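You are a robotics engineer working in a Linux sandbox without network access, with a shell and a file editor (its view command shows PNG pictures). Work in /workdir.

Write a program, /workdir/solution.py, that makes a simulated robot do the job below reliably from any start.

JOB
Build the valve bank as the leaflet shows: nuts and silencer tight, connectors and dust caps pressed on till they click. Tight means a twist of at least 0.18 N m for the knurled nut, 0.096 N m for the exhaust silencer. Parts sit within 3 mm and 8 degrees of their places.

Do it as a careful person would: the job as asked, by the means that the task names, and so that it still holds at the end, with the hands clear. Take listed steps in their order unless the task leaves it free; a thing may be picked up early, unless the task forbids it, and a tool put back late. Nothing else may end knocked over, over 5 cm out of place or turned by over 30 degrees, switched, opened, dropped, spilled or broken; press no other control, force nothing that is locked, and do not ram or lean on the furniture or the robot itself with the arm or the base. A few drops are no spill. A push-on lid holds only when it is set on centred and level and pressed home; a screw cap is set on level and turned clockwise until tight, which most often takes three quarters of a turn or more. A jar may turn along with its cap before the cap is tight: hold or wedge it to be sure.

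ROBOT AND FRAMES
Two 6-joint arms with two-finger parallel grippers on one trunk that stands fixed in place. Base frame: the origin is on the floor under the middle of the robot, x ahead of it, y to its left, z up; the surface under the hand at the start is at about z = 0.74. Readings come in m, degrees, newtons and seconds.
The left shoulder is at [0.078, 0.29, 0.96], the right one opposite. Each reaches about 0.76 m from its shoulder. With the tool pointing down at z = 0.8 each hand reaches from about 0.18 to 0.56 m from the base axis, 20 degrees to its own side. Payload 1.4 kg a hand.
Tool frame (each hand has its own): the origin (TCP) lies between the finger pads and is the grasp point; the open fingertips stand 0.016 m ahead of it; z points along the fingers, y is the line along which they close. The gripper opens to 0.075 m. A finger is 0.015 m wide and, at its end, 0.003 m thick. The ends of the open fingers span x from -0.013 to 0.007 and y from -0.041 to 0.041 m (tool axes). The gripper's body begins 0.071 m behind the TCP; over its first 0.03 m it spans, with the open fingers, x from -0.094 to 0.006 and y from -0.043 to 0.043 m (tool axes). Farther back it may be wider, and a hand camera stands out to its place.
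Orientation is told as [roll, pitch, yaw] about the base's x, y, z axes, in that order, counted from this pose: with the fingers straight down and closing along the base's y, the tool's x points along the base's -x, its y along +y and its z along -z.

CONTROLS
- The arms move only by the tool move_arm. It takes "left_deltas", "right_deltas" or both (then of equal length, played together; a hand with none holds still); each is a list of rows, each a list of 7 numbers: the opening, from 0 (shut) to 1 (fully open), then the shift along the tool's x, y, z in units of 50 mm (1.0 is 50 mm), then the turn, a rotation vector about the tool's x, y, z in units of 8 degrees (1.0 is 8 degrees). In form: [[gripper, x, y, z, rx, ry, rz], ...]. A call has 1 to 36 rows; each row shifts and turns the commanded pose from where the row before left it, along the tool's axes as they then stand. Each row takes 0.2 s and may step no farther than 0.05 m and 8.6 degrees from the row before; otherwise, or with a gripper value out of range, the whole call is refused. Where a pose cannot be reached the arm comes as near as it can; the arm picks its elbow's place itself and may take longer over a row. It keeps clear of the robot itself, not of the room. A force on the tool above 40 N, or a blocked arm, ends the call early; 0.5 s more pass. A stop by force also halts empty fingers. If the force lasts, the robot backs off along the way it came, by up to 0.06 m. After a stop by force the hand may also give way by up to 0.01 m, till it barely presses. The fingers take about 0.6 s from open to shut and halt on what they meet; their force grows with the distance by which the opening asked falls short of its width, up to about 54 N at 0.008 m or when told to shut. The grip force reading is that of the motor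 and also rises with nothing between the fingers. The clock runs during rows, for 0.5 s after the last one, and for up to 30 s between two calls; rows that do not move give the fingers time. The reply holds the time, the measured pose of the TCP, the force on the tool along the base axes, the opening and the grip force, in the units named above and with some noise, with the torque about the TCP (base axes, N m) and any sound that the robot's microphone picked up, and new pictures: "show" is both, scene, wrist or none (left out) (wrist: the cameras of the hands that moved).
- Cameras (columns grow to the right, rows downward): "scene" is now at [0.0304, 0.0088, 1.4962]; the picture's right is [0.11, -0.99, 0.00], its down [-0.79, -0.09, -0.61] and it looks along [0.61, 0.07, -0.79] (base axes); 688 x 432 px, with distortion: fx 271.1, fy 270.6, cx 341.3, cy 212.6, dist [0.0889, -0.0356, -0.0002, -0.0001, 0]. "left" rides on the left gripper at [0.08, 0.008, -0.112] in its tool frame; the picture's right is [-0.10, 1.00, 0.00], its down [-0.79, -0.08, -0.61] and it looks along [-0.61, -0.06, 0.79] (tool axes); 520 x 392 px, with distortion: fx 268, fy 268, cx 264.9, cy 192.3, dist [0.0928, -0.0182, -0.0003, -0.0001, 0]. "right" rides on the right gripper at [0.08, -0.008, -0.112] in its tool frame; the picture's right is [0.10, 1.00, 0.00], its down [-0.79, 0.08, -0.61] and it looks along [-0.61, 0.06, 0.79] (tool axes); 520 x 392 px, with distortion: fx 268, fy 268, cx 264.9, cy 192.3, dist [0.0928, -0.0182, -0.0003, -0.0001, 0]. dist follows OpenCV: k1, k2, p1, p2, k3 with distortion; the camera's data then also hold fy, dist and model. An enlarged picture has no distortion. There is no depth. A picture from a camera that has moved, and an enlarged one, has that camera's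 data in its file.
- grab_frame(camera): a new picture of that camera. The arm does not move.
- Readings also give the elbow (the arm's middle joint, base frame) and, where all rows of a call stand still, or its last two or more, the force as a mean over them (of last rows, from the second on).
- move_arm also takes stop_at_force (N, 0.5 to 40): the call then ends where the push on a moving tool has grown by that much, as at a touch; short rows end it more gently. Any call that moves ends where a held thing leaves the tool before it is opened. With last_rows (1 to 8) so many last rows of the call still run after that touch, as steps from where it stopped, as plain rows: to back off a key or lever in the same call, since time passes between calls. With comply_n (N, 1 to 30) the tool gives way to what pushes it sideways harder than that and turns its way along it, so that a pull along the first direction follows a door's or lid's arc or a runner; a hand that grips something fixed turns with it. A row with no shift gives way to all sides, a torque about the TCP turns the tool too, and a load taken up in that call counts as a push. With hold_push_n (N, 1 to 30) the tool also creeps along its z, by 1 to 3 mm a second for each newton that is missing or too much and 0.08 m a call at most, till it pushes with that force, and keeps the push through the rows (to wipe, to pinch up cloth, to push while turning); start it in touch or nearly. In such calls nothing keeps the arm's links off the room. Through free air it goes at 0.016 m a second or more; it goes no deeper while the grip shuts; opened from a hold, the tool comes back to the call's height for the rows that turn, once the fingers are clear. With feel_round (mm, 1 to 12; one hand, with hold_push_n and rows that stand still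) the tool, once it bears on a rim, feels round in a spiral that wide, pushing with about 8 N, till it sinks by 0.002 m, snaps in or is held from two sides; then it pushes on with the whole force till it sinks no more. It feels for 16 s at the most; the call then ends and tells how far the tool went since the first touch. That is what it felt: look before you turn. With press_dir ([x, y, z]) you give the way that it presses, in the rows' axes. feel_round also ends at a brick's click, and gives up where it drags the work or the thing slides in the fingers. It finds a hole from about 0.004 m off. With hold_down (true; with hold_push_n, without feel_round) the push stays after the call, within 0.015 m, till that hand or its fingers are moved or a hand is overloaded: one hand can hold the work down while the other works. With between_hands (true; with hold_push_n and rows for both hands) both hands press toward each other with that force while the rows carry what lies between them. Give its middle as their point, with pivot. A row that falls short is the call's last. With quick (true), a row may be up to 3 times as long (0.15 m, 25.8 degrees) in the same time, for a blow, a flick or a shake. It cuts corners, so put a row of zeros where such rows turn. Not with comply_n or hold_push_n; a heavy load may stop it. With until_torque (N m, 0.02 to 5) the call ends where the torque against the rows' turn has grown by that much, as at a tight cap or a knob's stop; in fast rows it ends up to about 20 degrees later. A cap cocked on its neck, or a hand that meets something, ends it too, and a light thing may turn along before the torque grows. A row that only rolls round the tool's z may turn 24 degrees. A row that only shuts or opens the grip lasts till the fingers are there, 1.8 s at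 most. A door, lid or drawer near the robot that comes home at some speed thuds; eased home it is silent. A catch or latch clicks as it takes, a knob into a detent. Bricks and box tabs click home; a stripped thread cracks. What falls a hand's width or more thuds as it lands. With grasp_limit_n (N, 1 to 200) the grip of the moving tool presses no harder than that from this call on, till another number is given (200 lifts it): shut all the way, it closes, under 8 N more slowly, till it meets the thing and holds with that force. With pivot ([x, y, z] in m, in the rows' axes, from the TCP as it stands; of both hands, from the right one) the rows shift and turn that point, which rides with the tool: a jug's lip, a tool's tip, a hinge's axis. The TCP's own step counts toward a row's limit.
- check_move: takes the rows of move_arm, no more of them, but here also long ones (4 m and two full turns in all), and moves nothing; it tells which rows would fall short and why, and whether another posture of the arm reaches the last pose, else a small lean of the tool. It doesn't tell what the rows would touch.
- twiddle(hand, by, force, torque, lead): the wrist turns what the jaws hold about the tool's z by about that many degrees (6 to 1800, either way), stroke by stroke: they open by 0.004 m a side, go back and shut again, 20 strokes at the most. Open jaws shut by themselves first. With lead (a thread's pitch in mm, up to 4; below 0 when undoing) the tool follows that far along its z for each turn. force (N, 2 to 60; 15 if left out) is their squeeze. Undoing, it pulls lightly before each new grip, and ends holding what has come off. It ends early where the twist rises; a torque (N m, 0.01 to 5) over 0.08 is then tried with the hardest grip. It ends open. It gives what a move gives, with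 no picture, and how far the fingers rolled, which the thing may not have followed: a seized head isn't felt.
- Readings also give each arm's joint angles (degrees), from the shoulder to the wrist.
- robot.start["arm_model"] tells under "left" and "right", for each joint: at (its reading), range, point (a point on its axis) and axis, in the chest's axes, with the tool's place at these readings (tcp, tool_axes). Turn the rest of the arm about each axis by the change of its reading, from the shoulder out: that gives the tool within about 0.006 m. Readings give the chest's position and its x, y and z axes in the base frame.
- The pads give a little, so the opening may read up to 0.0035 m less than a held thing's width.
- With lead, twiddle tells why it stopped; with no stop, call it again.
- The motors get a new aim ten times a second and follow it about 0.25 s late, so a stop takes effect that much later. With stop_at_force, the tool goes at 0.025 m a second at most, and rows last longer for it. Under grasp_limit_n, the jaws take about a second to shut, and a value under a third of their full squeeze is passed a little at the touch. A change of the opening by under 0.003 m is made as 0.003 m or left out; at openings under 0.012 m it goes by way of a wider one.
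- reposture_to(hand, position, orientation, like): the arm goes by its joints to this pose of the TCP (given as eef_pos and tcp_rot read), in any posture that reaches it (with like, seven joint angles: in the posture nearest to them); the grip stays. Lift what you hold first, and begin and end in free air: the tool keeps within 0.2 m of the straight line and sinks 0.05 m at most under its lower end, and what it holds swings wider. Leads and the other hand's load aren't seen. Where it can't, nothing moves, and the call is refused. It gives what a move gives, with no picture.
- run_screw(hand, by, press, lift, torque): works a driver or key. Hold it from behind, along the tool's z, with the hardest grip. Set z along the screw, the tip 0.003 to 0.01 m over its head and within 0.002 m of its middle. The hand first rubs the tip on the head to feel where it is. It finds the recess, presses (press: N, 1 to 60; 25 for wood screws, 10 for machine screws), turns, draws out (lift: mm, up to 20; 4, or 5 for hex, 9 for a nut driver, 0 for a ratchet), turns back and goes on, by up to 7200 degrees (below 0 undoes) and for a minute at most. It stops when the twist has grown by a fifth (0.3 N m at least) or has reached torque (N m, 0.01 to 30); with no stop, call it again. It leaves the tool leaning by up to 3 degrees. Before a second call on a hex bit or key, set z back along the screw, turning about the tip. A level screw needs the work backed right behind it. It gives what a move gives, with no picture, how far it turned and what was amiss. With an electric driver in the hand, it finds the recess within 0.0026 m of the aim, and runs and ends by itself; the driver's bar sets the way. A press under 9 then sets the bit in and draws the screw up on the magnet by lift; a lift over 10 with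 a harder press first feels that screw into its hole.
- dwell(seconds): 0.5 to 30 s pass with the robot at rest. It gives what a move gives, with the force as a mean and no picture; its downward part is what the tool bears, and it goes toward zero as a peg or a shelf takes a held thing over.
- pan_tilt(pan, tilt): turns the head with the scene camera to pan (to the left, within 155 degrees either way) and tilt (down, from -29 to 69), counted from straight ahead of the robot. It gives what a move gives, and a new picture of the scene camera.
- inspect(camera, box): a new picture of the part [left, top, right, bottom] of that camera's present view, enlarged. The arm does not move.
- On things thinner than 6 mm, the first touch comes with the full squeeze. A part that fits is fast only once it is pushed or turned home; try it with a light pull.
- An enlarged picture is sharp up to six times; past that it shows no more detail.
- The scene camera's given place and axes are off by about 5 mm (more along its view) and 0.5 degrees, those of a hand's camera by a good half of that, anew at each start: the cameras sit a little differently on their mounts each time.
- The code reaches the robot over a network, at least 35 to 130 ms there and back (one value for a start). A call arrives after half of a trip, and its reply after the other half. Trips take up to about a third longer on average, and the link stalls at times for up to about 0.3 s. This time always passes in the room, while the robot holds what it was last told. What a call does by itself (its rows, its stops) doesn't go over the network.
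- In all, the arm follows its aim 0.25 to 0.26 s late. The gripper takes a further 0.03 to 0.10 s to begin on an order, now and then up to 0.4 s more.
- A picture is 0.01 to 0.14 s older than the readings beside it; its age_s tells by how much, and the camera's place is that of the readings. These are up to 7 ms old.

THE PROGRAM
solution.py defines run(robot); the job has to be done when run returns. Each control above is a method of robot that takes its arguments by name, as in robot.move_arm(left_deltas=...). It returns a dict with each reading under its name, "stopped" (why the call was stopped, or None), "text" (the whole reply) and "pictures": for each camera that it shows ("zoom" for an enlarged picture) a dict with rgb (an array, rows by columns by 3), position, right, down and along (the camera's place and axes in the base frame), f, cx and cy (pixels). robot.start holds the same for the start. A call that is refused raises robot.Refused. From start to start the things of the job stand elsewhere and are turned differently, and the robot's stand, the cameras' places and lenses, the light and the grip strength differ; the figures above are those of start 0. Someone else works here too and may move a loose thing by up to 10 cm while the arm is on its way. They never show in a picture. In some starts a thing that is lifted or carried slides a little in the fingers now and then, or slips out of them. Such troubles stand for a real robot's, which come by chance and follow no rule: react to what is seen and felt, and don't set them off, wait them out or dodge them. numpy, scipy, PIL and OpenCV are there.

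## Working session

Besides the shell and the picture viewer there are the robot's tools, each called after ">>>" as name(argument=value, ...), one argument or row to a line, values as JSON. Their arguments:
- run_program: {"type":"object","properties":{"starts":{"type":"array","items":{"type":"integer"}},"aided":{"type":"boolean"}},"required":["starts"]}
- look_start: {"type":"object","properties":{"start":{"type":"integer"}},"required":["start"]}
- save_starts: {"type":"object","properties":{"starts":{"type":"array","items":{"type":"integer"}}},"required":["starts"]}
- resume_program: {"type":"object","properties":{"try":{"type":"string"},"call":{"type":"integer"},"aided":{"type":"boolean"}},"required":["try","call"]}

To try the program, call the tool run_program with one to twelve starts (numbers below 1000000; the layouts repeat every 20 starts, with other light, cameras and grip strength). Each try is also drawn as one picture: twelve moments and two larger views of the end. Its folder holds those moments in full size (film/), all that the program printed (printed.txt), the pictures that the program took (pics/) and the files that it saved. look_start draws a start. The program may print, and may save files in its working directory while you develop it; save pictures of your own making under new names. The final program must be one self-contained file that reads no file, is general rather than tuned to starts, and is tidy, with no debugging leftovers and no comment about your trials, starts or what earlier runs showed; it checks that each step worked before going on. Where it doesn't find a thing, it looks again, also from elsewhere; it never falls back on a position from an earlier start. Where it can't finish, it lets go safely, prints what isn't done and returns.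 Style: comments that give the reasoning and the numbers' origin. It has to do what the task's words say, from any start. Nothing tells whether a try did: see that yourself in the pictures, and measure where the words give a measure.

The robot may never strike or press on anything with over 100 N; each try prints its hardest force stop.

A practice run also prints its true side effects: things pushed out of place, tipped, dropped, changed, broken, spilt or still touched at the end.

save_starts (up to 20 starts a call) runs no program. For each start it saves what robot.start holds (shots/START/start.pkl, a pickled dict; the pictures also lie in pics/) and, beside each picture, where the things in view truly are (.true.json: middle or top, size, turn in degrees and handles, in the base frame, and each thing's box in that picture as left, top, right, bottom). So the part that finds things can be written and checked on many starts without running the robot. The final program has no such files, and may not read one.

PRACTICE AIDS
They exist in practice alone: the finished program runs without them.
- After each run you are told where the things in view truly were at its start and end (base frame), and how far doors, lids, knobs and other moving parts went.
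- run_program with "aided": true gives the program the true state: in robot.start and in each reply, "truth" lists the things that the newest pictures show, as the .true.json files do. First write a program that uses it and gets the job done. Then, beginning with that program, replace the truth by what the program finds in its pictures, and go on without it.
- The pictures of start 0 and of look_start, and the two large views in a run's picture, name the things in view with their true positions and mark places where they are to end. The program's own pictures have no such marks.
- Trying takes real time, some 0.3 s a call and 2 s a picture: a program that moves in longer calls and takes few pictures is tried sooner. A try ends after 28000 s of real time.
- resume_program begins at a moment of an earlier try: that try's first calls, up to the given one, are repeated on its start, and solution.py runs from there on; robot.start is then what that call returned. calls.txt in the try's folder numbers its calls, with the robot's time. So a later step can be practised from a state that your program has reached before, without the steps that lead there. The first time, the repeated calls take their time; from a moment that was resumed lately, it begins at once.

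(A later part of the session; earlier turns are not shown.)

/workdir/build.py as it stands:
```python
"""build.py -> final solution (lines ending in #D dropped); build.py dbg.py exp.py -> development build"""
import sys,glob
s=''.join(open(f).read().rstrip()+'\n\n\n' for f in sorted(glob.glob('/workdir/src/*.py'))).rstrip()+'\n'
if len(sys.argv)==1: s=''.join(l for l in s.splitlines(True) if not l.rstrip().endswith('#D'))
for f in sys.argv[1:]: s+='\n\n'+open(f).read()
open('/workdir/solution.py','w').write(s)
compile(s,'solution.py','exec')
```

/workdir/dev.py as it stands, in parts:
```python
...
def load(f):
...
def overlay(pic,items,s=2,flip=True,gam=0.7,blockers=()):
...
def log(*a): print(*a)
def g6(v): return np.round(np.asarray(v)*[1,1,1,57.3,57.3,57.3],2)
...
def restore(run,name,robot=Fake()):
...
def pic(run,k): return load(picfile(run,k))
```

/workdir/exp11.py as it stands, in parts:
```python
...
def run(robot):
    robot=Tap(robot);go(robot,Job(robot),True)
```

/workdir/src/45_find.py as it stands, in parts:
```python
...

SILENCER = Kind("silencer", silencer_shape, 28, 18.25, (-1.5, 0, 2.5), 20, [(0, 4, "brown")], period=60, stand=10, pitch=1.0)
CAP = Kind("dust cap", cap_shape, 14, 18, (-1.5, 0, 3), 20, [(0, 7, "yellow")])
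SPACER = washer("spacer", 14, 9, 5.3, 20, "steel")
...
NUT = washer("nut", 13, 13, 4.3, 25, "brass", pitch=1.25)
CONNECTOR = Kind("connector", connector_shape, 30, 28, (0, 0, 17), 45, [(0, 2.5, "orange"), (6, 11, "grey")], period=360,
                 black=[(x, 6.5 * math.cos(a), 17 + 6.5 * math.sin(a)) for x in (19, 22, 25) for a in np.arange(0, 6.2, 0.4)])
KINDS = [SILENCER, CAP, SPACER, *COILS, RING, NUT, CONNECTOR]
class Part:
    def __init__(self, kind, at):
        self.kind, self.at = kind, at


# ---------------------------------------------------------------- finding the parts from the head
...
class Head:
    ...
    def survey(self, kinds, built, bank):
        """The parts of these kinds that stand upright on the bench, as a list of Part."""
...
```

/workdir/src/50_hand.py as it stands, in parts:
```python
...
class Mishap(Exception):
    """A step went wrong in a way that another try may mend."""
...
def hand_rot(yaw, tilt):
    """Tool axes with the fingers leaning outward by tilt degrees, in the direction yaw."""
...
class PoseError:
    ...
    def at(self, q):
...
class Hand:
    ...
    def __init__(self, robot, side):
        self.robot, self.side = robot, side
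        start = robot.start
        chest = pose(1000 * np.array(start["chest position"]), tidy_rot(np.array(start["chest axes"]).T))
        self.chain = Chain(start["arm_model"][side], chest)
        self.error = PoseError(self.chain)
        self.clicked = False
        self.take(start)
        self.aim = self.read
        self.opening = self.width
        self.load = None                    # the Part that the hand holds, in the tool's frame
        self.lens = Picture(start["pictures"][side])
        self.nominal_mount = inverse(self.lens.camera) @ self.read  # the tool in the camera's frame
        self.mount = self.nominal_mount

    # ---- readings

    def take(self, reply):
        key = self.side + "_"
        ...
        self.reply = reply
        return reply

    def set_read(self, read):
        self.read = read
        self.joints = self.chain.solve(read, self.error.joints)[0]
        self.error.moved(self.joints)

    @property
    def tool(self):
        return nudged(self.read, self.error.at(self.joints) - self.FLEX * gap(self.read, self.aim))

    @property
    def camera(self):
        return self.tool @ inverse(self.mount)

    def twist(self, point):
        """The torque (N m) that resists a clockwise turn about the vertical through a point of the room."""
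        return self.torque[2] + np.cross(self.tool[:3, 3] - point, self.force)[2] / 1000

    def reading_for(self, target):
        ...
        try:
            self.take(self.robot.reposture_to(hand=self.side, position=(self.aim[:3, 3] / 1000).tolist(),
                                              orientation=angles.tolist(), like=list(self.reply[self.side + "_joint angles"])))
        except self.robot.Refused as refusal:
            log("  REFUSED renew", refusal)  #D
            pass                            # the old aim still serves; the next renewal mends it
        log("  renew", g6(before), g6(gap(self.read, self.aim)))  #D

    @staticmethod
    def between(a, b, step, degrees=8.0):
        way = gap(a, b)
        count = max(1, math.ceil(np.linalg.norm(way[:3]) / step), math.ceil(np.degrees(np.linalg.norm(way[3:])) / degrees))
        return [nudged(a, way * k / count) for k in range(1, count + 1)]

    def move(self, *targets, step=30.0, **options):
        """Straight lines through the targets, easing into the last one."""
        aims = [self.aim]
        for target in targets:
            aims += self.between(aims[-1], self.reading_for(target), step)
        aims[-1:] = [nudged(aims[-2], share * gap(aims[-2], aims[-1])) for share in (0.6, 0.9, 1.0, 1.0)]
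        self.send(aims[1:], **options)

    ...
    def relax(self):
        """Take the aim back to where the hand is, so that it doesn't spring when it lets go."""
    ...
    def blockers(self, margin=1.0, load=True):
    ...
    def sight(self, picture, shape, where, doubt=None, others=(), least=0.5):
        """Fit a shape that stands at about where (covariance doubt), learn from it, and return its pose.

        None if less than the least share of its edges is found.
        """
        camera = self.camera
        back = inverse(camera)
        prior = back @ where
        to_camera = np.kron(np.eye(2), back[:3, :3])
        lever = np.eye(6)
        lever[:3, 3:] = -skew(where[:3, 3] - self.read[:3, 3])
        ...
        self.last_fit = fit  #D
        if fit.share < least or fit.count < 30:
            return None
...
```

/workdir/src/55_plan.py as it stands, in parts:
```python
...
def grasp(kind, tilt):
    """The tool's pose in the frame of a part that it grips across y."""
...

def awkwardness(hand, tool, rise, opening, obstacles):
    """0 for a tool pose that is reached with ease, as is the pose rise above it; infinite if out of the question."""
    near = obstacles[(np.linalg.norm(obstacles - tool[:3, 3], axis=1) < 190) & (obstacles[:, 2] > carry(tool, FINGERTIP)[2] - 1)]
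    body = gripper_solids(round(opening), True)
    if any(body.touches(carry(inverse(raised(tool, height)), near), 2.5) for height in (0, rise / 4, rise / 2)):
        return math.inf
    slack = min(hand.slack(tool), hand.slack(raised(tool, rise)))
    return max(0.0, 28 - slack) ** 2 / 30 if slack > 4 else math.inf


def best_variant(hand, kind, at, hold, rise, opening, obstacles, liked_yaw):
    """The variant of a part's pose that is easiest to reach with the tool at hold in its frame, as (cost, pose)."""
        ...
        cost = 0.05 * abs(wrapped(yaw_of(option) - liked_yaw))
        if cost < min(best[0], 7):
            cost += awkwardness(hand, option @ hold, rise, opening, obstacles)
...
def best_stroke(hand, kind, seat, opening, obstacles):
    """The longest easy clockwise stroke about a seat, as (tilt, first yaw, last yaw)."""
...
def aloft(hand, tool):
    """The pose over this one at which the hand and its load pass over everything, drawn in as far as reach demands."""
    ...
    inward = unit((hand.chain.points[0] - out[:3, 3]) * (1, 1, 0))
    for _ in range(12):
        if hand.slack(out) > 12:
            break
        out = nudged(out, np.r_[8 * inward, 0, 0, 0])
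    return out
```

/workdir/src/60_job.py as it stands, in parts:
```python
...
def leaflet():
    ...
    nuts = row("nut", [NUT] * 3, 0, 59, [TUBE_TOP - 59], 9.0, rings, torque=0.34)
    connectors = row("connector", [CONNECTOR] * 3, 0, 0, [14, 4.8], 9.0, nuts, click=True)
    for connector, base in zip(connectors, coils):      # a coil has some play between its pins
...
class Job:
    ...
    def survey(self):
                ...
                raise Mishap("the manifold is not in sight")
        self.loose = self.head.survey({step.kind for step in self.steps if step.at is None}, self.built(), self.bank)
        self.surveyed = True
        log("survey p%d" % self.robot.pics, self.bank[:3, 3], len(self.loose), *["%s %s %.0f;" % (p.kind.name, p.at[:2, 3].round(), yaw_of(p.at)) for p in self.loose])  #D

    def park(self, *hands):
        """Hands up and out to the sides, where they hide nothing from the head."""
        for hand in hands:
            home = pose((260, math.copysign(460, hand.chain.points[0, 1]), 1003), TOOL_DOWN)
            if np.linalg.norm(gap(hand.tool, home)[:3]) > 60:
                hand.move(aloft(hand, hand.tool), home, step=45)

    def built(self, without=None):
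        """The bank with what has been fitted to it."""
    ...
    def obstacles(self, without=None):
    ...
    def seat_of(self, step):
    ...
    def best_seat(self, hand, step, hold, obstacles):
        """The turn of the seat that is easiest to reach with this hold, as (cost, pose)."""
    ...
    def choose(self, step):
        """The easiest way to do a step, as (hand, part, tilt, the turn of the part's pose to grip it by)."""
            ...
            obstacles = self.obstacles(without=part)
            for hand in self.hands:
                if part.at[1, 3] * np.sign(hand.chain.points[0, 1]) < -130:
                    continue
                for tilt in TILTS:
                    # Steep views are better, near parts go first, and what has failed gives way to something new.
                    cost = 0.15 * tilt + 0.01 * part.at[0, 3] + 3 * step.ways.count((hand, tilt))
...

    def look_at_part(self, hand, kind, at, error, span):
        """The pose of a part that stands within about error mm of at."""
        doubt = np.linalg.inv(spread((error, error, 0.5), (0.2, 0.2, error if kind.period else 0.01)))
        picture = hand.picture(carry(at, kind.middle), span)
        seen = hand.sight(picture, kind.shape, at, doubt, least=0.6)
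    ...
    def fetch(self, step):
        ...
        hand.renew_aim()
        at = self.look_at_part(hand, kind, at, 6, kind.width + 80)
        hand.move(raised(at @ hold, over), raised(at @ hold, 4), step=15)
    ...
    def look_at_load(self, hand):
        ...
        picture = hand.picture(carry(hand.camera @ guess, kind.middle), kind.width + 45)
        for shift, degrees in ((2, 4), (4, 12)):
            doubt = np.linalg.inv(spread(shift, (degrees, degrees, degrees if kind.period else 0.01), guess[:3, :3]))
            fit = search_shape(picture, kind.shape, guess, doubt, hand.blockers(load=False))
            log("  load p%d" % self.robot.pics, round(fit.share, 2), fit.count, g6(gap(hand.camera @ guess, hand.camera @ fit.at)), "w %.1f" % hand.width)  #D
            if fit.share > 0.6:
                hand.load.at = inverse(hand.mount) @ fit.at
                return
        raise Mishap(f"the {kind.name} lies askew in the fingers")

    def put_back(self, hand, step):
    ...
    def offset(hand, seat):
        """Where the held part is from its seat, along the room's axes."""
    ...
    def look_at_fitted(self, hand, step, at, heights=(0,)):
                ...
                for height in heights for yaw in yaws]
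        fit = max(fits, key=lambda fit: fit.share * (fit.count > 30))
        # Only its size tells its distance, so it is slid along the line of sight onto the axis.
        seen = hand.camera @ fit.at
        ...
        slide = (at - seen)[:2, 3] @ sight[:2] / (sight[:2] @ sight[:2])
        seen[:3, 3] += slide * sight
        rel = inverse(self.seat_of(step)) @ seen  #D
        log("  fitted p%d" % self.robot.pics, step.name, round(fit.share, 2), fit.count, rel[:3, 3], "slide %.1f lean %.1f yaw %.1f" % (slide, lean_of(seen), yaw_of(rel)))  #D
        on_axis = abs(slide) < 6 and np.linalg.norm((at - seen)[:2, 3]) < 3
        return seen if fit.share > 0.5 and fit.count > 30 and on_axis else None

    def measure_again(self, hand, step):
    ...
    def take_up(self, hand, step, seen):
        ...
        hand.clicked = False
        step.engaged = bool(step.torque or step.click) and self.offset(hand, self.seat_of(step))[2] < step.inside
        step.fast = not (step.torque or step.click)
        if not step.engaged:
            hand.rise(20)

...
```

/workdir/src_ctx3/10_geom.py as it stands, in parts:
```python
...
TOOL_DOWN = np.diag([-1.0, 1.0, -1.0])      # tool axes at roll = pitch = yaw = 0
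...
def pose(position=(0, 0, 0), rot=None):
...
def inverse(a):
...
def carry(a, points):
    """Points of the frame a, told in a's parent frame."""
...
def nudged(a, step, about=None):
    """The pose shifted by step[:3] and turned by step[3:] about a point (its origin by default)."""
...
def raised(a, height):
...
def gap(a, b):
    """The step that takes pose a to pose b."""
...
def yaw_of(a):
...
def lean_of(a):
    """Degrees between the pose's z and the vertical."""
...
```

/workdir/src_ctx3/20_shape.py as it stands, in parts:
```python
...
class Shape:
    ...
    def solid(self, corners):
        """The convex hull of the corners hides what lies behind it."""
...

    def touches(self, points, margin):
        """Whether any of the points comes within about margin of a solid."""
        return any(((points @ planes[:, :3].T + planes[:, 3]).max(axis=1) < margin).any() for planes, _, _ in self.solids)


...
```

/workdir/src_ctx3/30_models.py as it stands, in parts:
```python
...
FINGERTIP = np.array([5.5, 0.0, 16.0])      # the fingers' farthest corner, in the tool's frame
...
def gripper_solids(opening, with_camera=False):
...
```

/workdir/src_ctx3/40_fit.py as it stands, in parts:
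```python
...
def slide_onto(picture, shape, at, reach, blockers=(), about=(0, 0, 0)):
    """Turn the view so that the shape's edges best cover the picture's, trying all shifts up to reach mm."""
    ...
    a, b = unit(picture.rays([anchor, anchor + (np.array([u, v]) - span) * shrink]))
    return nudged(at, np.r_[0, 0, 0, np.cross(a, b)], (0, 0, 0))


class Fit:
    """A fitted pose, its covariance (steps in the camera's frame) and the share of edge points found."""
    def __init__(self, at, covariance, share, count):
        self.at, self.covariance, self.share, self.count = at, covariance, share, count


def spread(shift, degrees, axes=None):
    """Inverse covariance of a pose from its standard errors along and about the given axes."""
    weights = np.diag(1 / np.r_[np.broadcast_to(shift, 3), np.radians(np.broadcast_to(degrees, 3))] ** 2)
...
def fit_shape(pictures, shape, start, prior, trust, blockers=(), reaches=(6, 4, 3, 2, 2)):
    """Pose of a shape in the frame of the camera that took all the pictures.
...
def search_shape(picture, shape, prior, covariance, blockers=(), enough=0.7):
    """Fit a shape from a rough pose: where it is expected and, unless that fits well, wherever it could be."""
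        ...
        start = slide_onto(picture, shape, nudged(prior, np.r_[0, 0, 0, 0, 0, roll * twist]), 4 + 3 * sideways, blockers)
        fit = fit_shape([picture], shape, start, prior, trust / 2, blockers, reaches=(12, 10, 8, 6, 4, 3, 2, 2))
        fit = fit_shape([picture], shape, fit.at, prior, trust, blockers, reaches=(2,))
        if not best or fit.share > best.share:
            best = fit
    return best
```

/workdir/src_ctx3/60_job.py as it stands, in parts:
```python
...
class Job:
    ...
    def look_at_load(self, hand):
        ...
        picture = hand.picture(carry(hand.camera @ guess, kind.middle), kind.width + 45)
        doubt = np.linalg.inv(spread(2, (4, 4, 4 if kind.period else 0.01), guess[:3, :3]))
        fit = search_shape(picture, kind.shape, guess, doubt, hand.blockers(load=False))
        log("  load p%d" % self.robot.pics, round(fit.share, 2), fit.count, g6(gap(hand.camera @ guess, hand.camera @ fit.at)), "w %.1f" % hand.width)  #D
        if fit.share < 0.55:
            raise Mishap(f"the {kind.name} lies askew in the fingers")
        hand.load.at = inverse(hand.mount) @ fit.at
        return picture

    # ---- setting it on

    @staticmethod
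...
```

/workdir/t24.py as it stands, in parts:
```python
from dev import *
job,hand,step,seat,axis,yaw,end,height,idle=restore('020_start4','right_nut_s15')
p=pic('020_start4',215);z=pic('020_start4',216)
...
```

```bash
cd /workdir && cat > t27.py <<'E'
from dev import *
job=restore('021_start103','mishap387');hand=job.hands[0]
p=pic('021_start103',90);part=[q for q in job.loose if q.kind is SPACER and q.at[1,3]<300][0]
back=inverse(hand.camera);prior=back@part.at
cov=np.linalg.inv(spread((6,6,1),(.3,.3,.3),back[:3,:3]));bl=hand.blockers();sh=SPACER.shape
start=slide_onto(p,sh,prior,22,bl)
f1=fit_shape([p],sh,start,prior,np.linalg.inv(cov)/2,bl,reaches=(12,10,8,6,4,3,2,2))
f2=fit_shape([p],sh,start,prior,np.linalg.inv(cov),bl)
f3=fit_shape([p],sh,prior,prior,np.linalg.inv(cov),bl)
print(f1.share,f2.share,f3.share,p.focal/prior[2,3])
for f in (start,f1.at,f2.at,f3.at): print(g6(gap(part.at,hand.camera@f)))
cv2.imwrite('tmp/a.png',np.hstack([overlay(p,[(sh,a)],1) for a in (prior,start,f1.at)]))
E
python3 t27.py
```

```text
0.6056034482758621 0.4827586206896552 0.24568965517241378 [4.84 4.84]
[-1.04  1.29 -1.76  0.27  0.72  0.37]
[-4.2   1.76  0.92 -0.55  0.35 -0.  ]
[-4.2   1.63  0.82 -0.12 -0.13 -0.  ]
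[-1.1   0.64 -0.16  0.04  0.05 -0.  ]
```

View /workdir/tmp/a.png

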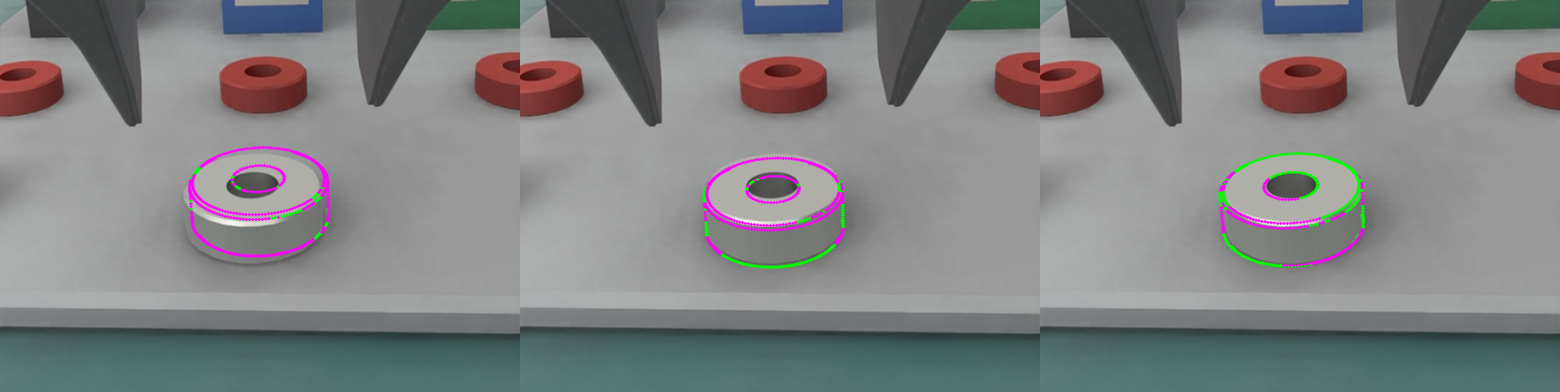

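```bash
cd /workdir && python3 - <<'E'
p='/workdir/src/40_fit.py';s=open(p).read()
s=s.replace('''    return nudged(at, np.r_[0, 0, 0, np.cross(a, b)], (0, 0, 0))
''','''    at = nudged(at, np.r_[0, 0, 0, np.cross(a, b)], (0, 0, 0))
    return slide_onto(picture, shape, at, reach / 8, blockers, about) if shrink > 1.5 else at
''')
s=s.replace('''        fit = fit_shape([picture], shape, start, prior, trust / 2, blockers, reaches=(12, 10, 8, 6, 4, 3, 2, 2))
        fit = fit_shape([picture], shape, fit.at, prior, trust, blockers, reaches=(2,))
        if not best or fit.share > best.share:
            best = fit
    return best
''','''        for reaches in ((12, 10, 8, 6, 4, 3, 2, 2), (5, 4, 3, 2)):
            fit = fit_shape([picture], shape, start, prior, trust / 2, blockers, reaches)
            fit = fit_shape([picture], shape, fit.at, prior, trust, blockers, reaches=(2,))
            if not best or fit.share > best.share:
                best = fit
            if best.share > enough:
                break
    return best


def search_leaning(picture, shape, prior, blockers, round_part):
    """Fit a part that may have tipped by up to some 25 degrees, and shifted by some millimetres."""
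    axes = prior[:3, :3]
    trust = spread(4, (15, 15, 0.01 if round_part else 8), axes)
    fits = []
    for lean, count in ((0, 1), (9, 6), (20, 10)):
        for angle in np.arange(count) * 2 * np.pi / count:
            tip = axes @ np.radians((lean * math.cos(angle), lean * math.sin(angle), 0))
            start = slide_onto(picture, shape, nudged(prior, np.r_[0, 0, 0, tip]), 14, blockers)
            fits.append(fit_shape([picture], shape, start, prior, trust, blockers, reaches=(12, 10, 8, 6, 4, 3, 2, 2)))
        if max(fit.share for fit in fits) > 0.8:
            break
    return max(fits, key=lambda fit: fit.share * (fit.count > 30))
''')
open(p,'w').write(s)
E
python3 t27.py; cat > t28.py <<'E'
from dev import *
job=restore('021_start101','mishap1370');hand=job.hands[1];step=job.steps[16]
job=restore('021_start101','mishap1358');hand=job.hands[1];step=job.steps[16]
p=pic('021_start101',258);back=inverse(hand.camera);seat=job.seat_of(step)
bl=hand.blockers()+[(job.built(),back@job.bank,-0.3)]
t=time.time();f=search_leaning(p,CONNECTOR.shape,back@raised(seat,3),bl,False);print(time.time()-t)
seen=inverse(seat)@hand.camera@f.at;print(f.share,f.count,seen[:3,3],lean_of(seen),yaw_of(seen))
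cv2.imwrite('tmp/a.png',overlay(p,[(CONNECTOR.shape,f.at)],1,blockers=bl))
E
python3 t28.py
```

```text
0.9116379310344828 0.9116379310344828 0.24568965517241378 [4.84 4.84]
[-0.59  1.43 -1.07  0.29  0.43  0.42]
[-1.02  1.32 -0.78  0.13  0.19  0.  ]
[-1.    1.31 -0.78  0.11  0.16  0.  ]
[-1.1   0.64 -0.16  0.04  0.05 -0.  ]
0.4767022132873535
0.8368794326241135 282 [-2.63 -1.34  5.26] 15.33431257424229 0.8140882683055686
```

```bash
cd /workdir && python3 - <<'E'
p='/workdir/src/55_plan.py';s=open(p).read()
s=s.replace('''def awkwardness(hand, tool, rise, opening, obstacles):
    """0 for a tool pose that is reached with ease, as is the pose rise above it; infinite if out of the question."""
    near = obstacles[(np.linalg.norm(obstacles - tool[:3, 3], axis=1) < 190) & (obstacles[:, 2] > carry(tool, FINGERTIP)[2] - 1)]
    body = gripper_solids(round(opening), True)
    if any(body.touches(carry(inverse(raised(tool, height)), near), 2.5) for height in (0, rise / 4, rise / 2)):
        return math.inf
    slack = min(hand.slack(tool), hand.slack(raised(tool, rise)))
    return max(0.0, 28 - slack) ** 2 / 30 if slack > 4 else math.inf
''','''def awkwardness(hand, tool, rise, opening, obstacles):
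    """0 for a tool pose that is reached with ease, as is the pose rise above it; infinite if out of the question.

    What lies lower than the fingertips is what the part itself stands on.
    """
    near = obstacles[(np.linalg.norm(obstacles - tool[:3, 3], axis=1) < 190) & (obstacles[:, 2] > carry(tool, FINGERTIP)[2] + 2)]
    points = np.vstack([carry(inverse(raised(tool, height)), near) for height in (0, rise / 4, rise / 2)])
    room = gripper_solids(round(opening), True).distance(points)
    slack = min(hand.slack(tool), hand.slack(raised(tool, rise))) if room > 0.5 else 0
    return max(0.0, 28 - slack) ** 2 / 30 + max(0.0, 4 - room) ** 2 if slack > 4 else math.inf
''')
s=s.replace('''    for _ in range(12):
        if hand.slack(out) > 12:
            break
        out = nudged(out, np.r_[8 * inward, 0, 0, 0])
    return out
''','''    options = [nudged(out, np.r_[way * inward, 0, 0, 0]) for way in range(0, 100, 8)]
    return next((option for option in options if hand.slack(option) > 12), None) if hand.slack(out) > 12 else max(options, key=lambda option: min(hand.slack(option), 12))
''')
s=s.replace('''    return next((option for option in options if hand.slack(option) > 12), None) if hand.slack(out) > 12 else max(options, key=lambda option: min(hand.slack(option), 12))
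''','''    return out if hand.slack(out) > 12 else max(options, key=lambda option: min(hand.slack(option), 12))
''')
s=s.replace("if cost < min(best[0], 7):","if cost < min(best[0], 7):")
open(p,'w').write(s)

p='/workdir/src/20_shape.py';s=open(p).read()
s=s.replace('''    def touches(self, points, margin):
        """Whether any of the points comes within about margin of a solid."""
        return any(((points @ planes[:, :3].T + planes[:, 3]).max(axis=1) < margin).any() for planes, _, _ in self.solids)
''','''    def distance(self, points):
        """About how near the nearest of the points comes to a solid."""
        return min((points @ planes[:, :3].T + planes[:, 3]).max(axis=1).min(initial=np.inf) for planes, _, _ in self.solids)
''')
open(p,'w').write(s)

p='/workdir/src/45_find.py';s=open(p).read()
s=s.replace('''        self.kind, self.at = kind, at
''','''        self.kind, self.at = kind, at
        self.strayed = False                    # it has left its place, and perhaps its board
''')
open(p,'w').write(s)

p='/workdir/src/60_job.py';s=open(p).read()
s=s.replace('''0, 0, [14, 4.8], 9.0, nuts''','''0, 0, [6.5], 3.5, nuts''')
s=s.replace('''        self.loose = self.head.survey({step.kind for step in self.steps if step.at is None}, self.built(), self.bank)
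''','''        wanted = [kind for kind in KINDS if any(step.kind is kind and step.at is None for step in self.steps)]
        before, self.loose = self.loose, self.head.survey(wanted, self.built(), self.bank)
        for part in self.loose if before else ():
            part.strayed = not any(np.linalg.norm((old.at - part.at)[:2, 3]) < 5 and not old.strayed for old in before)
''')
s=s.replace('''    def park(self, *hands):
        """Hands up and out to the sides, where they hide nothing from the head."""
        for hand in hands:
            home = pose((260, math.copysign(460, hand.chain.points[0, 1]), 1003), TOOL_DOWN)
            if np.linalg.norm(gap(hand.tool, home)[:3]) > 60:
                hand.move(aloft(hand, hand.tool), home, step=45)
''','''    @staticmethod
    def park(*hands):
        for hand in hands:
            if not hand.parked:
                hand.move(aloft(hand, hand.tool), hand.home, step=45)
''')
s=s.replace('''    def look_at_part(self, hand, kind, at, error, span):
        """The pose of a part that stands within about error mm of at."""
        doubt = np.linalg.inv(spread((error, error, 0.5), (0.2, 0.2, error if kind.period else 0.01)))
''','''    def look_at_part(self, hand, part, at, error, span):
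        """The pose of a part that stands within about error mm of at. The boards are 4 mm thick."""
        kind, (drop, lean) = part.kind, (3.0, 3.0) if part.strayed else (0.5, 0.2)
        doubt = np.linalg.inv(spread((error, error, drop), (lean, lean, error if kind.period else 0.01)))
''')
s=s.replace("self.look_at_part(hand, kind, at,","self.look_at_part(hand, part, at,")
s=s.replace('''        for shift, degrees in ((2, 4), (4, 12)):
            doubt = np.linalg.inv(spread(shift, (degrees, degrees, degrees if kind.period else 0.01), guess[:3, :3]))
            fit = search_shape(picture, kind.shape, guess, doubt, hand.blockers(load=False))
            log("  load p%d" % self.robot.pics, round(fit.share, 2), fit.count, g6(gap(hand.camera @ guess, hand.camera @ fit.at)), "w %.1f" % hand.width)  #D
            if fit.share > 0.6:
                hand.load.at = inverse(hand.mount) @ fit.at
                return
        raise Mishap(f"the {kind.name} lies askew in the fingers")
''','''        doubt = np.linalg.inv(spread(2, (4, 4, 4 if kind.period else 0.01), guess[:3, :3]))
        fit = search_shape(picture, kind.shape, guess, doubt, hand.blockers(load=False))
        if fit.share < 0.75:
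            log("  LEANING?", round(fit.share, 2))  #D
            fit = max(fit, search_leaning(picture, kind.shape, guess, hand.blockers(load=False), not kind.period), key=Fit.merit)
        log("  load p%d" % self.robot.pics, round(fit.share, 2), fit.count, g6(gap(hand.camera @ guess, hand.camera @ fit.at)), "w %.1f" % hand.width)  #D
        if fit.merit() < 0.6:
            raise Mishap(f"the {kind.name} lies askew in the fingers")
        hand.load.at = inverse(hand.mount) @ fit.at
''')
s=s.replace('''        fit = max(fits, key=lambda fit: fit.share * (fit.count > 30))
''','''        if reach and max(map(Fit.merit, fits)) < 0.7:       # it may hang cocked on an edge
            fits += [search_leaning(picture, kind.shape, back @ raised(at, gate), blockers, not kind.period) for gate in step.gates]
        fit = max(fits, key=Fit.merit)
''')
s=s.replace('''        seen[:3, 3] += slide * sight
''','''        seen[:3, 3] += slide * sight * (lean_of(seen) < 5)
''')
s=s.replace('''        on_axis = abs(slide) < 6 and np.linalg.norm((at - seen)[:2, 3]) < 3
        return seen if fit.share > 0.5 and fit.count > 30 and on_axis else None
''','''        on_axis = abs(slide) < 8 and np.linalg.norm((at - seen)[:2, 3]) < 3 + 0.3 * lean_of(seen)
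        return seen if fit.merit() > 0.55 and on_axis else None
''')
s=s.replace('''        step.engaged = bool(step.torque or step.click) and self.offset(hand, self.seat_of(step))[2] < step.inside
        step.fast = not (step.torque or step.click)
''','''        step.fast = not (step.torque or step.click)
        step.engaged = not step.fast and lean_of(seen) < 5 and (seen - self.seat_of(step))[2, 3] < step.inside
''')
s=s.replace('''        for hand in self.hands:
            hand.relax()
''','''        for hand in self.hands:
            if hand.parked:
                continue
            hand.relax()
''')
open(p,'w').write(s)

p='/workdir/src/40_fit.py';s=open(p).read()
s=s.replace('''        self.at, self.covariance, self.share, self.count = at, covariance, share, count
''','''        self.at, self.covariance, self.share, self.count = at, covariance, share, count

    def merit(self):
        return self.share if self.count > 30 else 0.0
''')
s=s.replace('''        if max(fit.share for fit in fits) > 0.8:
            break
    return max(fits, key=lambda fit: fit.share * (fit.count > 30))
''','''        if max(map(Fit.merit, fits)) > 0.8:
            break
    return max(fits, key=Fit.merit)
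''')
open(p,'w').write(s)

p='/workdir/src/50_hand.py';s=open(p).read()
s=s.replace('''        self.mount = self.nominal_mount

''','''        self.mount = self.nominal_mount
        # Up and out to the side, where it hides nothing from the head.
        self.home = pose((285, math.copysign(460, self.chain.points[0, 1]), 1003), hand_rot(0, 12))

''',1)
s=s.replace('''    def twist(self, point):''','''    @property
    def parked(self):
        return np.linalg.norm(gap(self.tool, self.home)[:3]) < 60

    def twist(self, point):''')
s=s.replace("if fit.share < least or fit.count < 30:","if fit.merit() < least:")
open(p,'w').write(s)
E
sed -i 's/go(robot,Job(robot),True)/go(robot,Job(robot))/' exp11.py
cat > t29.py <<'E'
from dev import *
for run in ('021_start103','021_start101'):
  prev='silencer'
  for i in range(1,17):
    job=restore(run,prev);step=job.steps[i];prev=step.name.replace(' ','_')
    t=time.time();print(step.name,end=' ');job.choose(step)
  job=restore('021_start103','left_connector');job.loose=restore('021_start103','right_nut').loose;job.choose(job.steps[17])
  job=restore('021_start103','middle_connector');job.choose(job.steps[18])
for k in (SILENCER,NUT):
  for i in ((0,) if k is SILENCER else (13,14,15)):
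    job=restore('021_start103',job.steps[i].name.replace(' ','_')+'_in');print(best_stroke(job.hands[1],k,job.seat_of(job.steps[i]),k.width+14,job.obstacles()))
E
python3 t29.py
```

```text
left dust cap choose 6.7 right [ 313. -357.] tilt 20 yaw -10
middle dust cap choose 5.7 right [ 329. -287.] tilt 15 yaw -0
right dust cap choose 5.9 right [ 345. -217.] tilt 15 yaw 20
left spacer choose 10.1 left [485. 222.] tilt 15 yaw -10
middle spacer choose 10.3 left [496. 293.] tilt 35 yaw 0
right spacer choose 11.2 left [508. 363.] tilt 40 yaw 10
left coil choose 11.6 left [641. 342.] tilt 30 yaw -9
middle coil choose 11.1 left [630. 271.] tilt 30 yaw -9
right coil choose 12.2 left [618. 200.] tilt 40 yaw -9
left seal ring choose 7.7 left [544. 212.] tilt 15 yaw -10
middle seal ring choose 9.4 left [556. 283.] tilt 25 yaw 0
right seal ring choose 11.6 left [567. 354.] tilt 35 yaw 10
left nut choose 8.1 right [ 371. -371.] tilt 25 yaw -10
middle nut choose 6.6 right [ 387. -301.] tilt 15 yaw 0
right nut choose 6.4 right [ 403. -231.] tilt 15 yaw 10
left connector choose 10.6 right [ 429. -385.] tilt 40 yaw -14
choose 8.2 right [ 429. -385.] tilt 25 yaw -14
choose 8.6 right [ 462. -244.] tilt 15 yaw -13
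left dust cap choose 8.3 right [ 436. -322.] tilt 25 yaw 0
middle dust cap choose 6.9 right [ 448. -393.] tilt 15 yaw -10
right dust cap choose 7.0 right [ 461. -464.] tilt 15 yaw -20
left spacer choose 9.2 left [369. 273.] tilt 15 yaw -10
middle spacer choose 9.3 left [391. 341.] tilt 35 yaw 10
right spacer choose 10.3 left [412. 410.] tilt 40 yaw 20
left coil choose 9.6 left [541. 369.] tilt 15 yaw -18
middle coil choose 10.6 left [519. 301.] tilt 30 yaw -18
right coil choose 11.4 left [497. 232.] tilt 40 yaw -18
left seal ring choose 6.7 left [426. 255.] tilt 15 yaw -10
middle seal ring choose 8.4 left [448. 324.] tilt 25 yaw -0
right seal ring choose 10.6 left [470. 392.] tilt 35 yaw 10
left nut choose 9.0 right [ 495. -311.] tilt 25 yaw -0
middle nut choose 8.1 right [ 507. -382.] tilt 20 yaw -10
right nut choose 7.5 right [ 520. -453.] tilt 15 yaw -20
left connector choose 12.1 right [ 553. -301.] tilt 40 yaw 10
choose 8.2 right [ 429. -385.] tilt 25 yaw -14
choose 8.6 right [ 462. -244.] tilt 15 yaw -13
(15, 70, -70)
(40, 100, -20)
(30, 100, -40)
(15, 70, -70)
```

```bash
cd /workdir && sed -i 's|+ max(0.0, 4 - room) \*\* 2 if|+ 3 * max(0.0, 4 - room) ** 2 if|' src/55_plan.py && python3 t29.py | cut -c1-70 | sed -n '4,6p;16,18p;37,40p' && python3 build.py dbg.py exp11.py
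```

```text
left spacer choose 10.1 left [485. 222.] tilt 15 yaw -10
middle spacer choose 10.3 left [496. 293.] tilt 35 yaw 0
right spacer choose 11.2 left [508. 363.] tilt 40 yaw 10
left connector choose 10.6 right [ 429. -385.] tilt 40 yaw -14
choose 8.2 right [ 429. -385.] tilt 25 yaw -14
choose 8.6 right [ 462. -244.] tilt 15 yaw -13
(20, 100, -40)
(40, 100, -20)
(30, 100, -40)
(15, 70, -70)
```

```bash
cd /workdir && cat > t30.py <<'E'
from dev import *
job=restore('021_start101','right_dust_cap');hand=job.hands[0];ob=job.obstacles()
for i in (4,5,6):
 step=job.steps[i]
 for tilt in (15,25,30,35,40):
  c,seat=job.best_seat(hand,step,grasp(SPACER,tilt),ob);tool=raised(seat,12)@grasp(SPACER,tilt)
  near=ob[ob[:,2]>carry(tool,FINGERTIP)[2]+2];loc=carry(inverse(tool),near);b=gripper_solids(38,True)
  d=np.min([(loc@p[:,:3].T+p[:,3]).max(axis=1) for p,_,_ in b.solids],axis=0);k=d.argmin()
  print(step.name,tilt,'cost %.1f yaw %.0f slack %.0f room %.1f'%(c,yaw_of(seat),hand.slack(tool),d[k]),carry(inverse(job.bank),near[k]))
E
python3 t30.py
```

```text
left spacer 15 cost 3.0 yaw -60 slack 56 room 6.4 [-29.09  67.7   18.3 ]
left spacer 25 cost 3.0 yaw -60 slack 73 room 5.1 [11.   91.07 19.  ]
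left spacer 30 cost 2.3 yaw -0 slack 81 room 3.1 [ 8.  92.8 19. ]
left spacer 35 cost 0.0 yaw -0 slack 87 room 4.0 [ 8.  92.8 19. ]
left spacer 40 cost 0.0 yaw -0 slack 91 room 4.8 [ 8.  92.8 19. ]
middle spacer 15 cost 8.7 yaw -60 slack 35 room 6.4 [11.   19.07 19.  ]
middle spacer 25 cost 3.0 yaw -60 slack 59 room 5.1 [11.   19.07 19.  ]
middle spacer 30 cost 2.3 yaw -0 slack 64 room 3.1 [  8.  -20.8  19. ]
middle spacer 35 cost 0.0 yaw -0 slack 71 room 4.0 [ 8.  20.8 19. ]
middle spacer 40 cost 0.0 yaw -0 slack 78 room 4.8 [ 8.  20.8 19. ]
right spacer 15 cost inf yaw -0 slack -25 room 0.4 [  8.  -51.2  19. ]
right spacer 25 cost 7.5 yaw -60 slack 35 room 5.1 [ 11.   -52.93  19.  ]
right spacer 30 cost 3.0 yaw -60 slack 49 room 4.3 [ 11.   -52.93  19.  ]
right spacer 35 cost 0.0 yaw -0 slack 48 room 4.0 [  8.  -51.2  19. ]
right spacer 40 cost 0.0 yaw -0 slack 56 room 4.8 [  8.  -51.2  19. ]
```

>>> run_program(
  starts=[105,106,107,108],
)

```text
start 105: the program ran to its end; ended at 1743 s after 1224 calls; force stops 0; side effects: none; picture: runs/022_start105/film.png
truly, at the start (base frame, m): steel spacer middle [0.346, 0.306, 0.752], turned -59.0 degrees; seal ring middle [0.397, 0.337, 0.752], turned -59.0 degrees; solenoid coil middle [0.476, 0.384, 0.77], turned -59.0 degrees; steel spacer middle [0.383, 0.244, 0.752], turned -59.0 degrees; seal ring middle [0.434, 0.275, 0.752], turned -59.0 degrees; solenoid coil middle [0.513, 0.322, 0.77], turned -59.0 degrees; steel spacer middle [0.42, 0.182, 0.752], turned -59.0 degrees; seal ring middle [0.472, 0.213, 0.752], turned -59.0 degrees; knurled nut middle [0.488, -0.311, 0.754], turned -74.0 degrees; valve connector middle [0.552, -0.293, 0.763], turned -74.0 degrees; dust cap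 middle [0.431, -0.328, 0.755], turned -74.0 degrees; knurled nut middle [0.509, -0.38, 0.754], turned -74.0 degrees; valve connector middle [0.572, -0.362, 0.763], turned -74.0 degrees; dust cap middle [0.451, -0.397, 0.755], turned -74.0 degrees; knurled nut middle [0.529, -0.449, 0.754], turned -74.0 degrees; valve connector middle [0.593, -0.431, 0.763], turned -74.0 degrees
truly, at the end (base frame, m): steel spacer middle [0.495, 0.062, 0.782], turned -129.0 degrees; solenoid coil middle [0.512, 0.062, 0.809], turned -91.0 degrees; steel spacer middle [0.495, -0.01, 0.782], turned -51.0 degrees; seal ring middle [0.495, -0.01, 0.833], turned -60.0 degrees; solenoid coil middle [0.512, -0.01, 0.809], turned -91.0 degrees; steel spacer middle [0.495, -0.082, 0.782], turned -35.0 degrees; seal ring middle [0.495, -0.082, 0.833], turned -61.0 degrees; solenoid coil middle [0.512, -0.082, 0.809], turned -91.0 degrees; knurled nut middle [0.495, 0.062, 0.843], turned -35.0 degrees; valve connector middle [0.538, 0.062, 0.832], turned -91.0 degrees; dust cap middle [0.458, 0.062, 0.79], turned -72.0 degrees; knurled nut middle [0.495, -0.01, 0.843], turned -24.0 degrees; valve connector middle [0.538, -0.01, 0.832], turned -90.0 degrees; dust cap middle [0.458, -0.01, 0.79], turned -63.0 degrees; knurled nut middle [0.495, -0.082, 0.843], turned -13.0 degrees; valve connector middle [0.538, -0.083, 0.832], turned -91.0 degrees
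silencer: stopped in row 4 (right hand): the held thing left the tool; the commanded pose is now the measured one
silencer: no silencer is found that can be taken to its seat
silencer: no silencer is found that can be taken to its seat
silencer: no silencer is found that can be taken to its seat
silencer: no silencer is found that can be taken to its seat
silencer: no silencer is found that can be taken to its seat
undone ['silencer']

start 106: the program ran to its end; ended at 1941 s after 1356 calls; force stops 0; side effects: none; picture: runs/022_start106/film.png
truly, at the start (base frame, m): steel spacer middle [0.36, 0.408, 0.752], turned -104.0 degrees; seal ring middle [0.418, 0.393, 0.752], turned -104.0 degrees; solenoid coil middle [0.508, 0.372, 0.77], turned -104.0 degrees; steel spacer middle [0.343, 0.338, 0.752], turned -104.0 degrees; seal ring middle [0.401, 0.323, 0.752], turned -104.0 degrees; solenoid coil middle [0.491, 0.302, 0.77], turned -104.0 degrees; steel spacer middle [0.326, 0.268, 0.752], turned -104.0 degrees; seal ring middle [0.384, 0.254, 0.752], turned -104.0 degrees; solenoid coil middle [0.474, 0.232, 0.77], turned -104.0 degrees; knurled nut middle [0.518, -0.29, 0.754], turned -103.0 degrees; valve connector middle [0.582, -0.305, 0.763], turned -103.0 degrees; dust cap middle [0.459, -0.277, 0.755], turned -103.0 degrees; knurled nut middle [0.502, -0.36, 0.754], turned -103.0 degrees; valve connector middle [0.566, -0.375, 0.763], turned -103.0 degrees; dust cap middle [0.443, -0.347, 0.755], turned -103.0 degrees; knurled nut middle [0.486, -0.431, 0.754], turned -103.0 degrees
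truly, at the end (base frame, m): steel spacer middle [0.495, -0.082, 0.782], turned -124.0 degrees; seal ring middle [0.495, -0.082, 0.833], turned -114.0 degrees; solenoid coil middle [0.512, 0.062, 0.809], turned -91.0 degrees; steel spacer middle [0.495, -0.01, 0.782], turned -112.0 degrees; seal ring middle [0.495, -0.01, 0.833], turned -136.0 degrees; solenoid coil middle [0.512, -0.01, 0.809], turned -92.0 degrees; steel spacer middle [0.495, 0.062, 0.782], turned -154.0 degrees; seal ring middle [0.495, 0.062, 0.833], turned -97.0 degrees; solenoid coil middle [0.511, -0.082, 0.809], turned -91.0 degrees; knurled nut middle [0.495, -0.082, 0.843], turned -63.0 degrees; valve connector middle [0.538, -0.082, 0.832], turned -90.0 degrees; dust cap middle [0.458, -0.01, 0.79], turned -103.0 degrees; knurled nut middle [0.495, -0.01, 0.843], turned -54.0 degrees; valve connector middle [0.538, -0.011, 0.832], turned -92.0 degrees; dust cap middle [0.458, -0.082, 0.79], turned -128.0 degrees; knurled nut middle [0.495, 0.062, 0.843], turned -47.0 degrees
silencer: stopped in row 14 (right hand): the held thing left the tool; the commanded pose is now the measured one
middle dust cap: the dust cap is not where it was
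middle nut: stopped in row 20 (right hand): the arm was blocked; the commanded pose is now the measured one
undone []

start 107: the program ran to its end; ended at 1956 s after 1325 calls; force stops 0; side effects: none; picture: runs/022_start107/film.png
truly, at the start (base frame, m): steel spacer middle [0.401, 0.324, 0.752], turned -77.0 degrees; seal ring middle [0.46, 0.337, 0.752], turned -77.0 degrees; solenoid coil middle [0.549, 0.358, 0.77], turned -77.0 degrees; steel spacer middle [0.417, 0.254, 0.752], turned -77.0 degrees; seal ring middle [0.476, 0.267, 0.752], turned -77.0 degrees; solenoid coil middle [0.565, 0.288, 0.77], turned -77.0 degrees; steel spacer middle [0.434, 0.183, 0.752], turned -77.0 degrees; seal ring middle [0.492, 0.197, 0.752], turned -77.0 degrees; solenoid coil middle [0.582, 0.218, 0.77], turned -77.0 degrees; knurled nut middle [0.476, -0.308, 0.754], turned -66.0 degrees; valve connector middle [0.537, -0.281, 0.763], turned -66.0 degrees; dust cap middle [0.421, -0.332, 0.755], turned -66.0 degrees; knurled nut middle [0.505, -0.374, 0.754], turned -66.0 degrees; valve connector middle [0.566, -0.347, 0.763], turned -66.0 degrees; dust cap middle [0.45, -0.398, 0.755], turned -66.0 degrees; knurled nut middle [0.534, -0.44, 0.754], turned -66.0 degrees
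truly, at the end (base frame, m): steel spacer middle [0.495, 0.062, 0.782], turned -148.0 degrees; seal ring middle [0.495, 0.062, 0.833], turned -95.0 degrees; solenoid coil middle [0.512, 0.062, 0.809], turned -92.0 degrees; steel spacer middle [0.495, -0.01, 0.782], turned -68.0 degrees; seal ring middle [0.495, -0.01, 0.833], turned -80.0 degrees; solenoid coil middle [0.512, -0.01, 0.809], turned -90.0 degrees; steel spacer middle [0.495, -0.082, 0.782], turned -67.0 degrees; seal ring middle [0.495, -0.082, 0.833], turned -69.0 degrees; solenoid coil middle [0.512, -0.082, 0.809], turned -91.0 degrees; knurled nut middle [0.495, 0.062, 0.843], turned -31.0 degrees; valve connector middle [0.538, 0.061, 0.832], turned -91.0 degrees; dust cap middle [0.458, 0.062, 0.79], turned -66.0 degrees; knurled nut middle [0.495, -0.01, 0.843], turned -14.0 degrees; valve connector middle [0.538, -0.01, 0.832], turned -90.0 degrees; dust cap middle [0.458, -0.01, 0.79], turned -57.0 degrees; knurled nut middle [0.495, -0.082, 0.843], turned -5.0 degrees
silencer: stopped in row 13 (right hand): the held thing left the tool; the commanded pose is now the measured one
right spacer: stopped in row 5 (left hand): the held thing left the tool; the commanded pose is now the measured one
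left coil: no black coil is found that can be taken to its seat
left coil: no black coil is found that can be taken to its seat
left coil: no black coil is found that can be taken to its seat
left coil: no black coil is found that can be taken to its seat
undone []

start 108: the program ran to its end; ended at 2022 s after 1356 calls; force stops 0; side effects: none; picture: runs/022_start108/film.png
truly, at the start (base frame, m): steel spacer middle [0.32, 0.319, 0.752], turned -71.0 degrees; seal ring middle [0.377, 0.338, 0.752], turned -71.0 degrees; solenoid coil middle [0.464, 0.367, 0.77], turned -71.0 degrees; steel spacer middle [0.343, 0.251, 0.752], turned -71.0 degrees; seal ring middle [0.4, 0.27, 0.752], turned -71.0 degrees; solenoid coil middle [0.487, 0.299, 0.77], turned -71.0 degrees; steel spacer middle [0.366, 0.183, 0.752], turned -71.0 degrees; seal ring middle [0.423, 0.202, 0.752], turned -71.0 degrees; solenoid coil middle [0.51, 0.231, 0.77], turned -71.0 degrees; knurled nut middle [0.454, -0.286, 0.754], turned -115.0 degrees; valve connector middle [0.514, -0.315, 0.763], turned -115.0 degrees; dust cap middle [0.399, -0.26, 0.755], turned -115.0 degrees; knurled nut middle [0.423, -0.351, 0.754], turned -115.0 degrees; valve connector middle [0.483, -0.38, 0.763], turned -115.0 degrees; dust cap middle [0.369, -0.325, 0.755], turned -115.0 degrees; knurled nut middle [0.392, -0.416, 0.754], turned -115.0 degrees
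truly, at the end (base frame, m): steel spacer middle [0.495, 0.062, 0.782], turned -143.0 degrees; seal ring middle [0.495, 0.062, 0.833], turned -88.0 degrees; solenoid coil middle [0.512, 0.061, 0.809], turned -94.0 degrees; steel spacer middle [0.495, -0.01, 0.782], turned -70.0 degrees; seal ring middle [0.495, -0.01, 0.833], turned -82.0 degrees; solenoid coil middle [0.511, -0.01, 0.809], turned -91.0 degrees; steel spacer middle [0.495, -0.082, 0.782], turned -57.0 degrees; seal ring middle [0.495, -0.082, 0.833], turned -74.0 degrees; solenoid coil middle [0.512, -0.082, 0.809], turned -93.0 degrees; knurled nut middle [0.495, -0.082, 0.843], turned -85.0 degrees; valve connector middle [0.538, -0.084, 0.832], turned -93.0 degrees; dust cap middle [0.458, -0.082, 0.79], turned -124.0 degrees; knurled nut middle [0.495, -0.01, 0.843], turned -64.0 degrees; valve connector middle [0.538, -0.01, 0.832], turned -91.0 degrees; dust cap middle [0.458, -0.01, 0.79], turned -115.0 degrees; knurled nut middle [0.495, 0.062, 0.843], turned -66.0 degrees
right nut: stopped in row 3 (right hand): the held thing left the tool; the commanded pose is now the measured one
undone []
```

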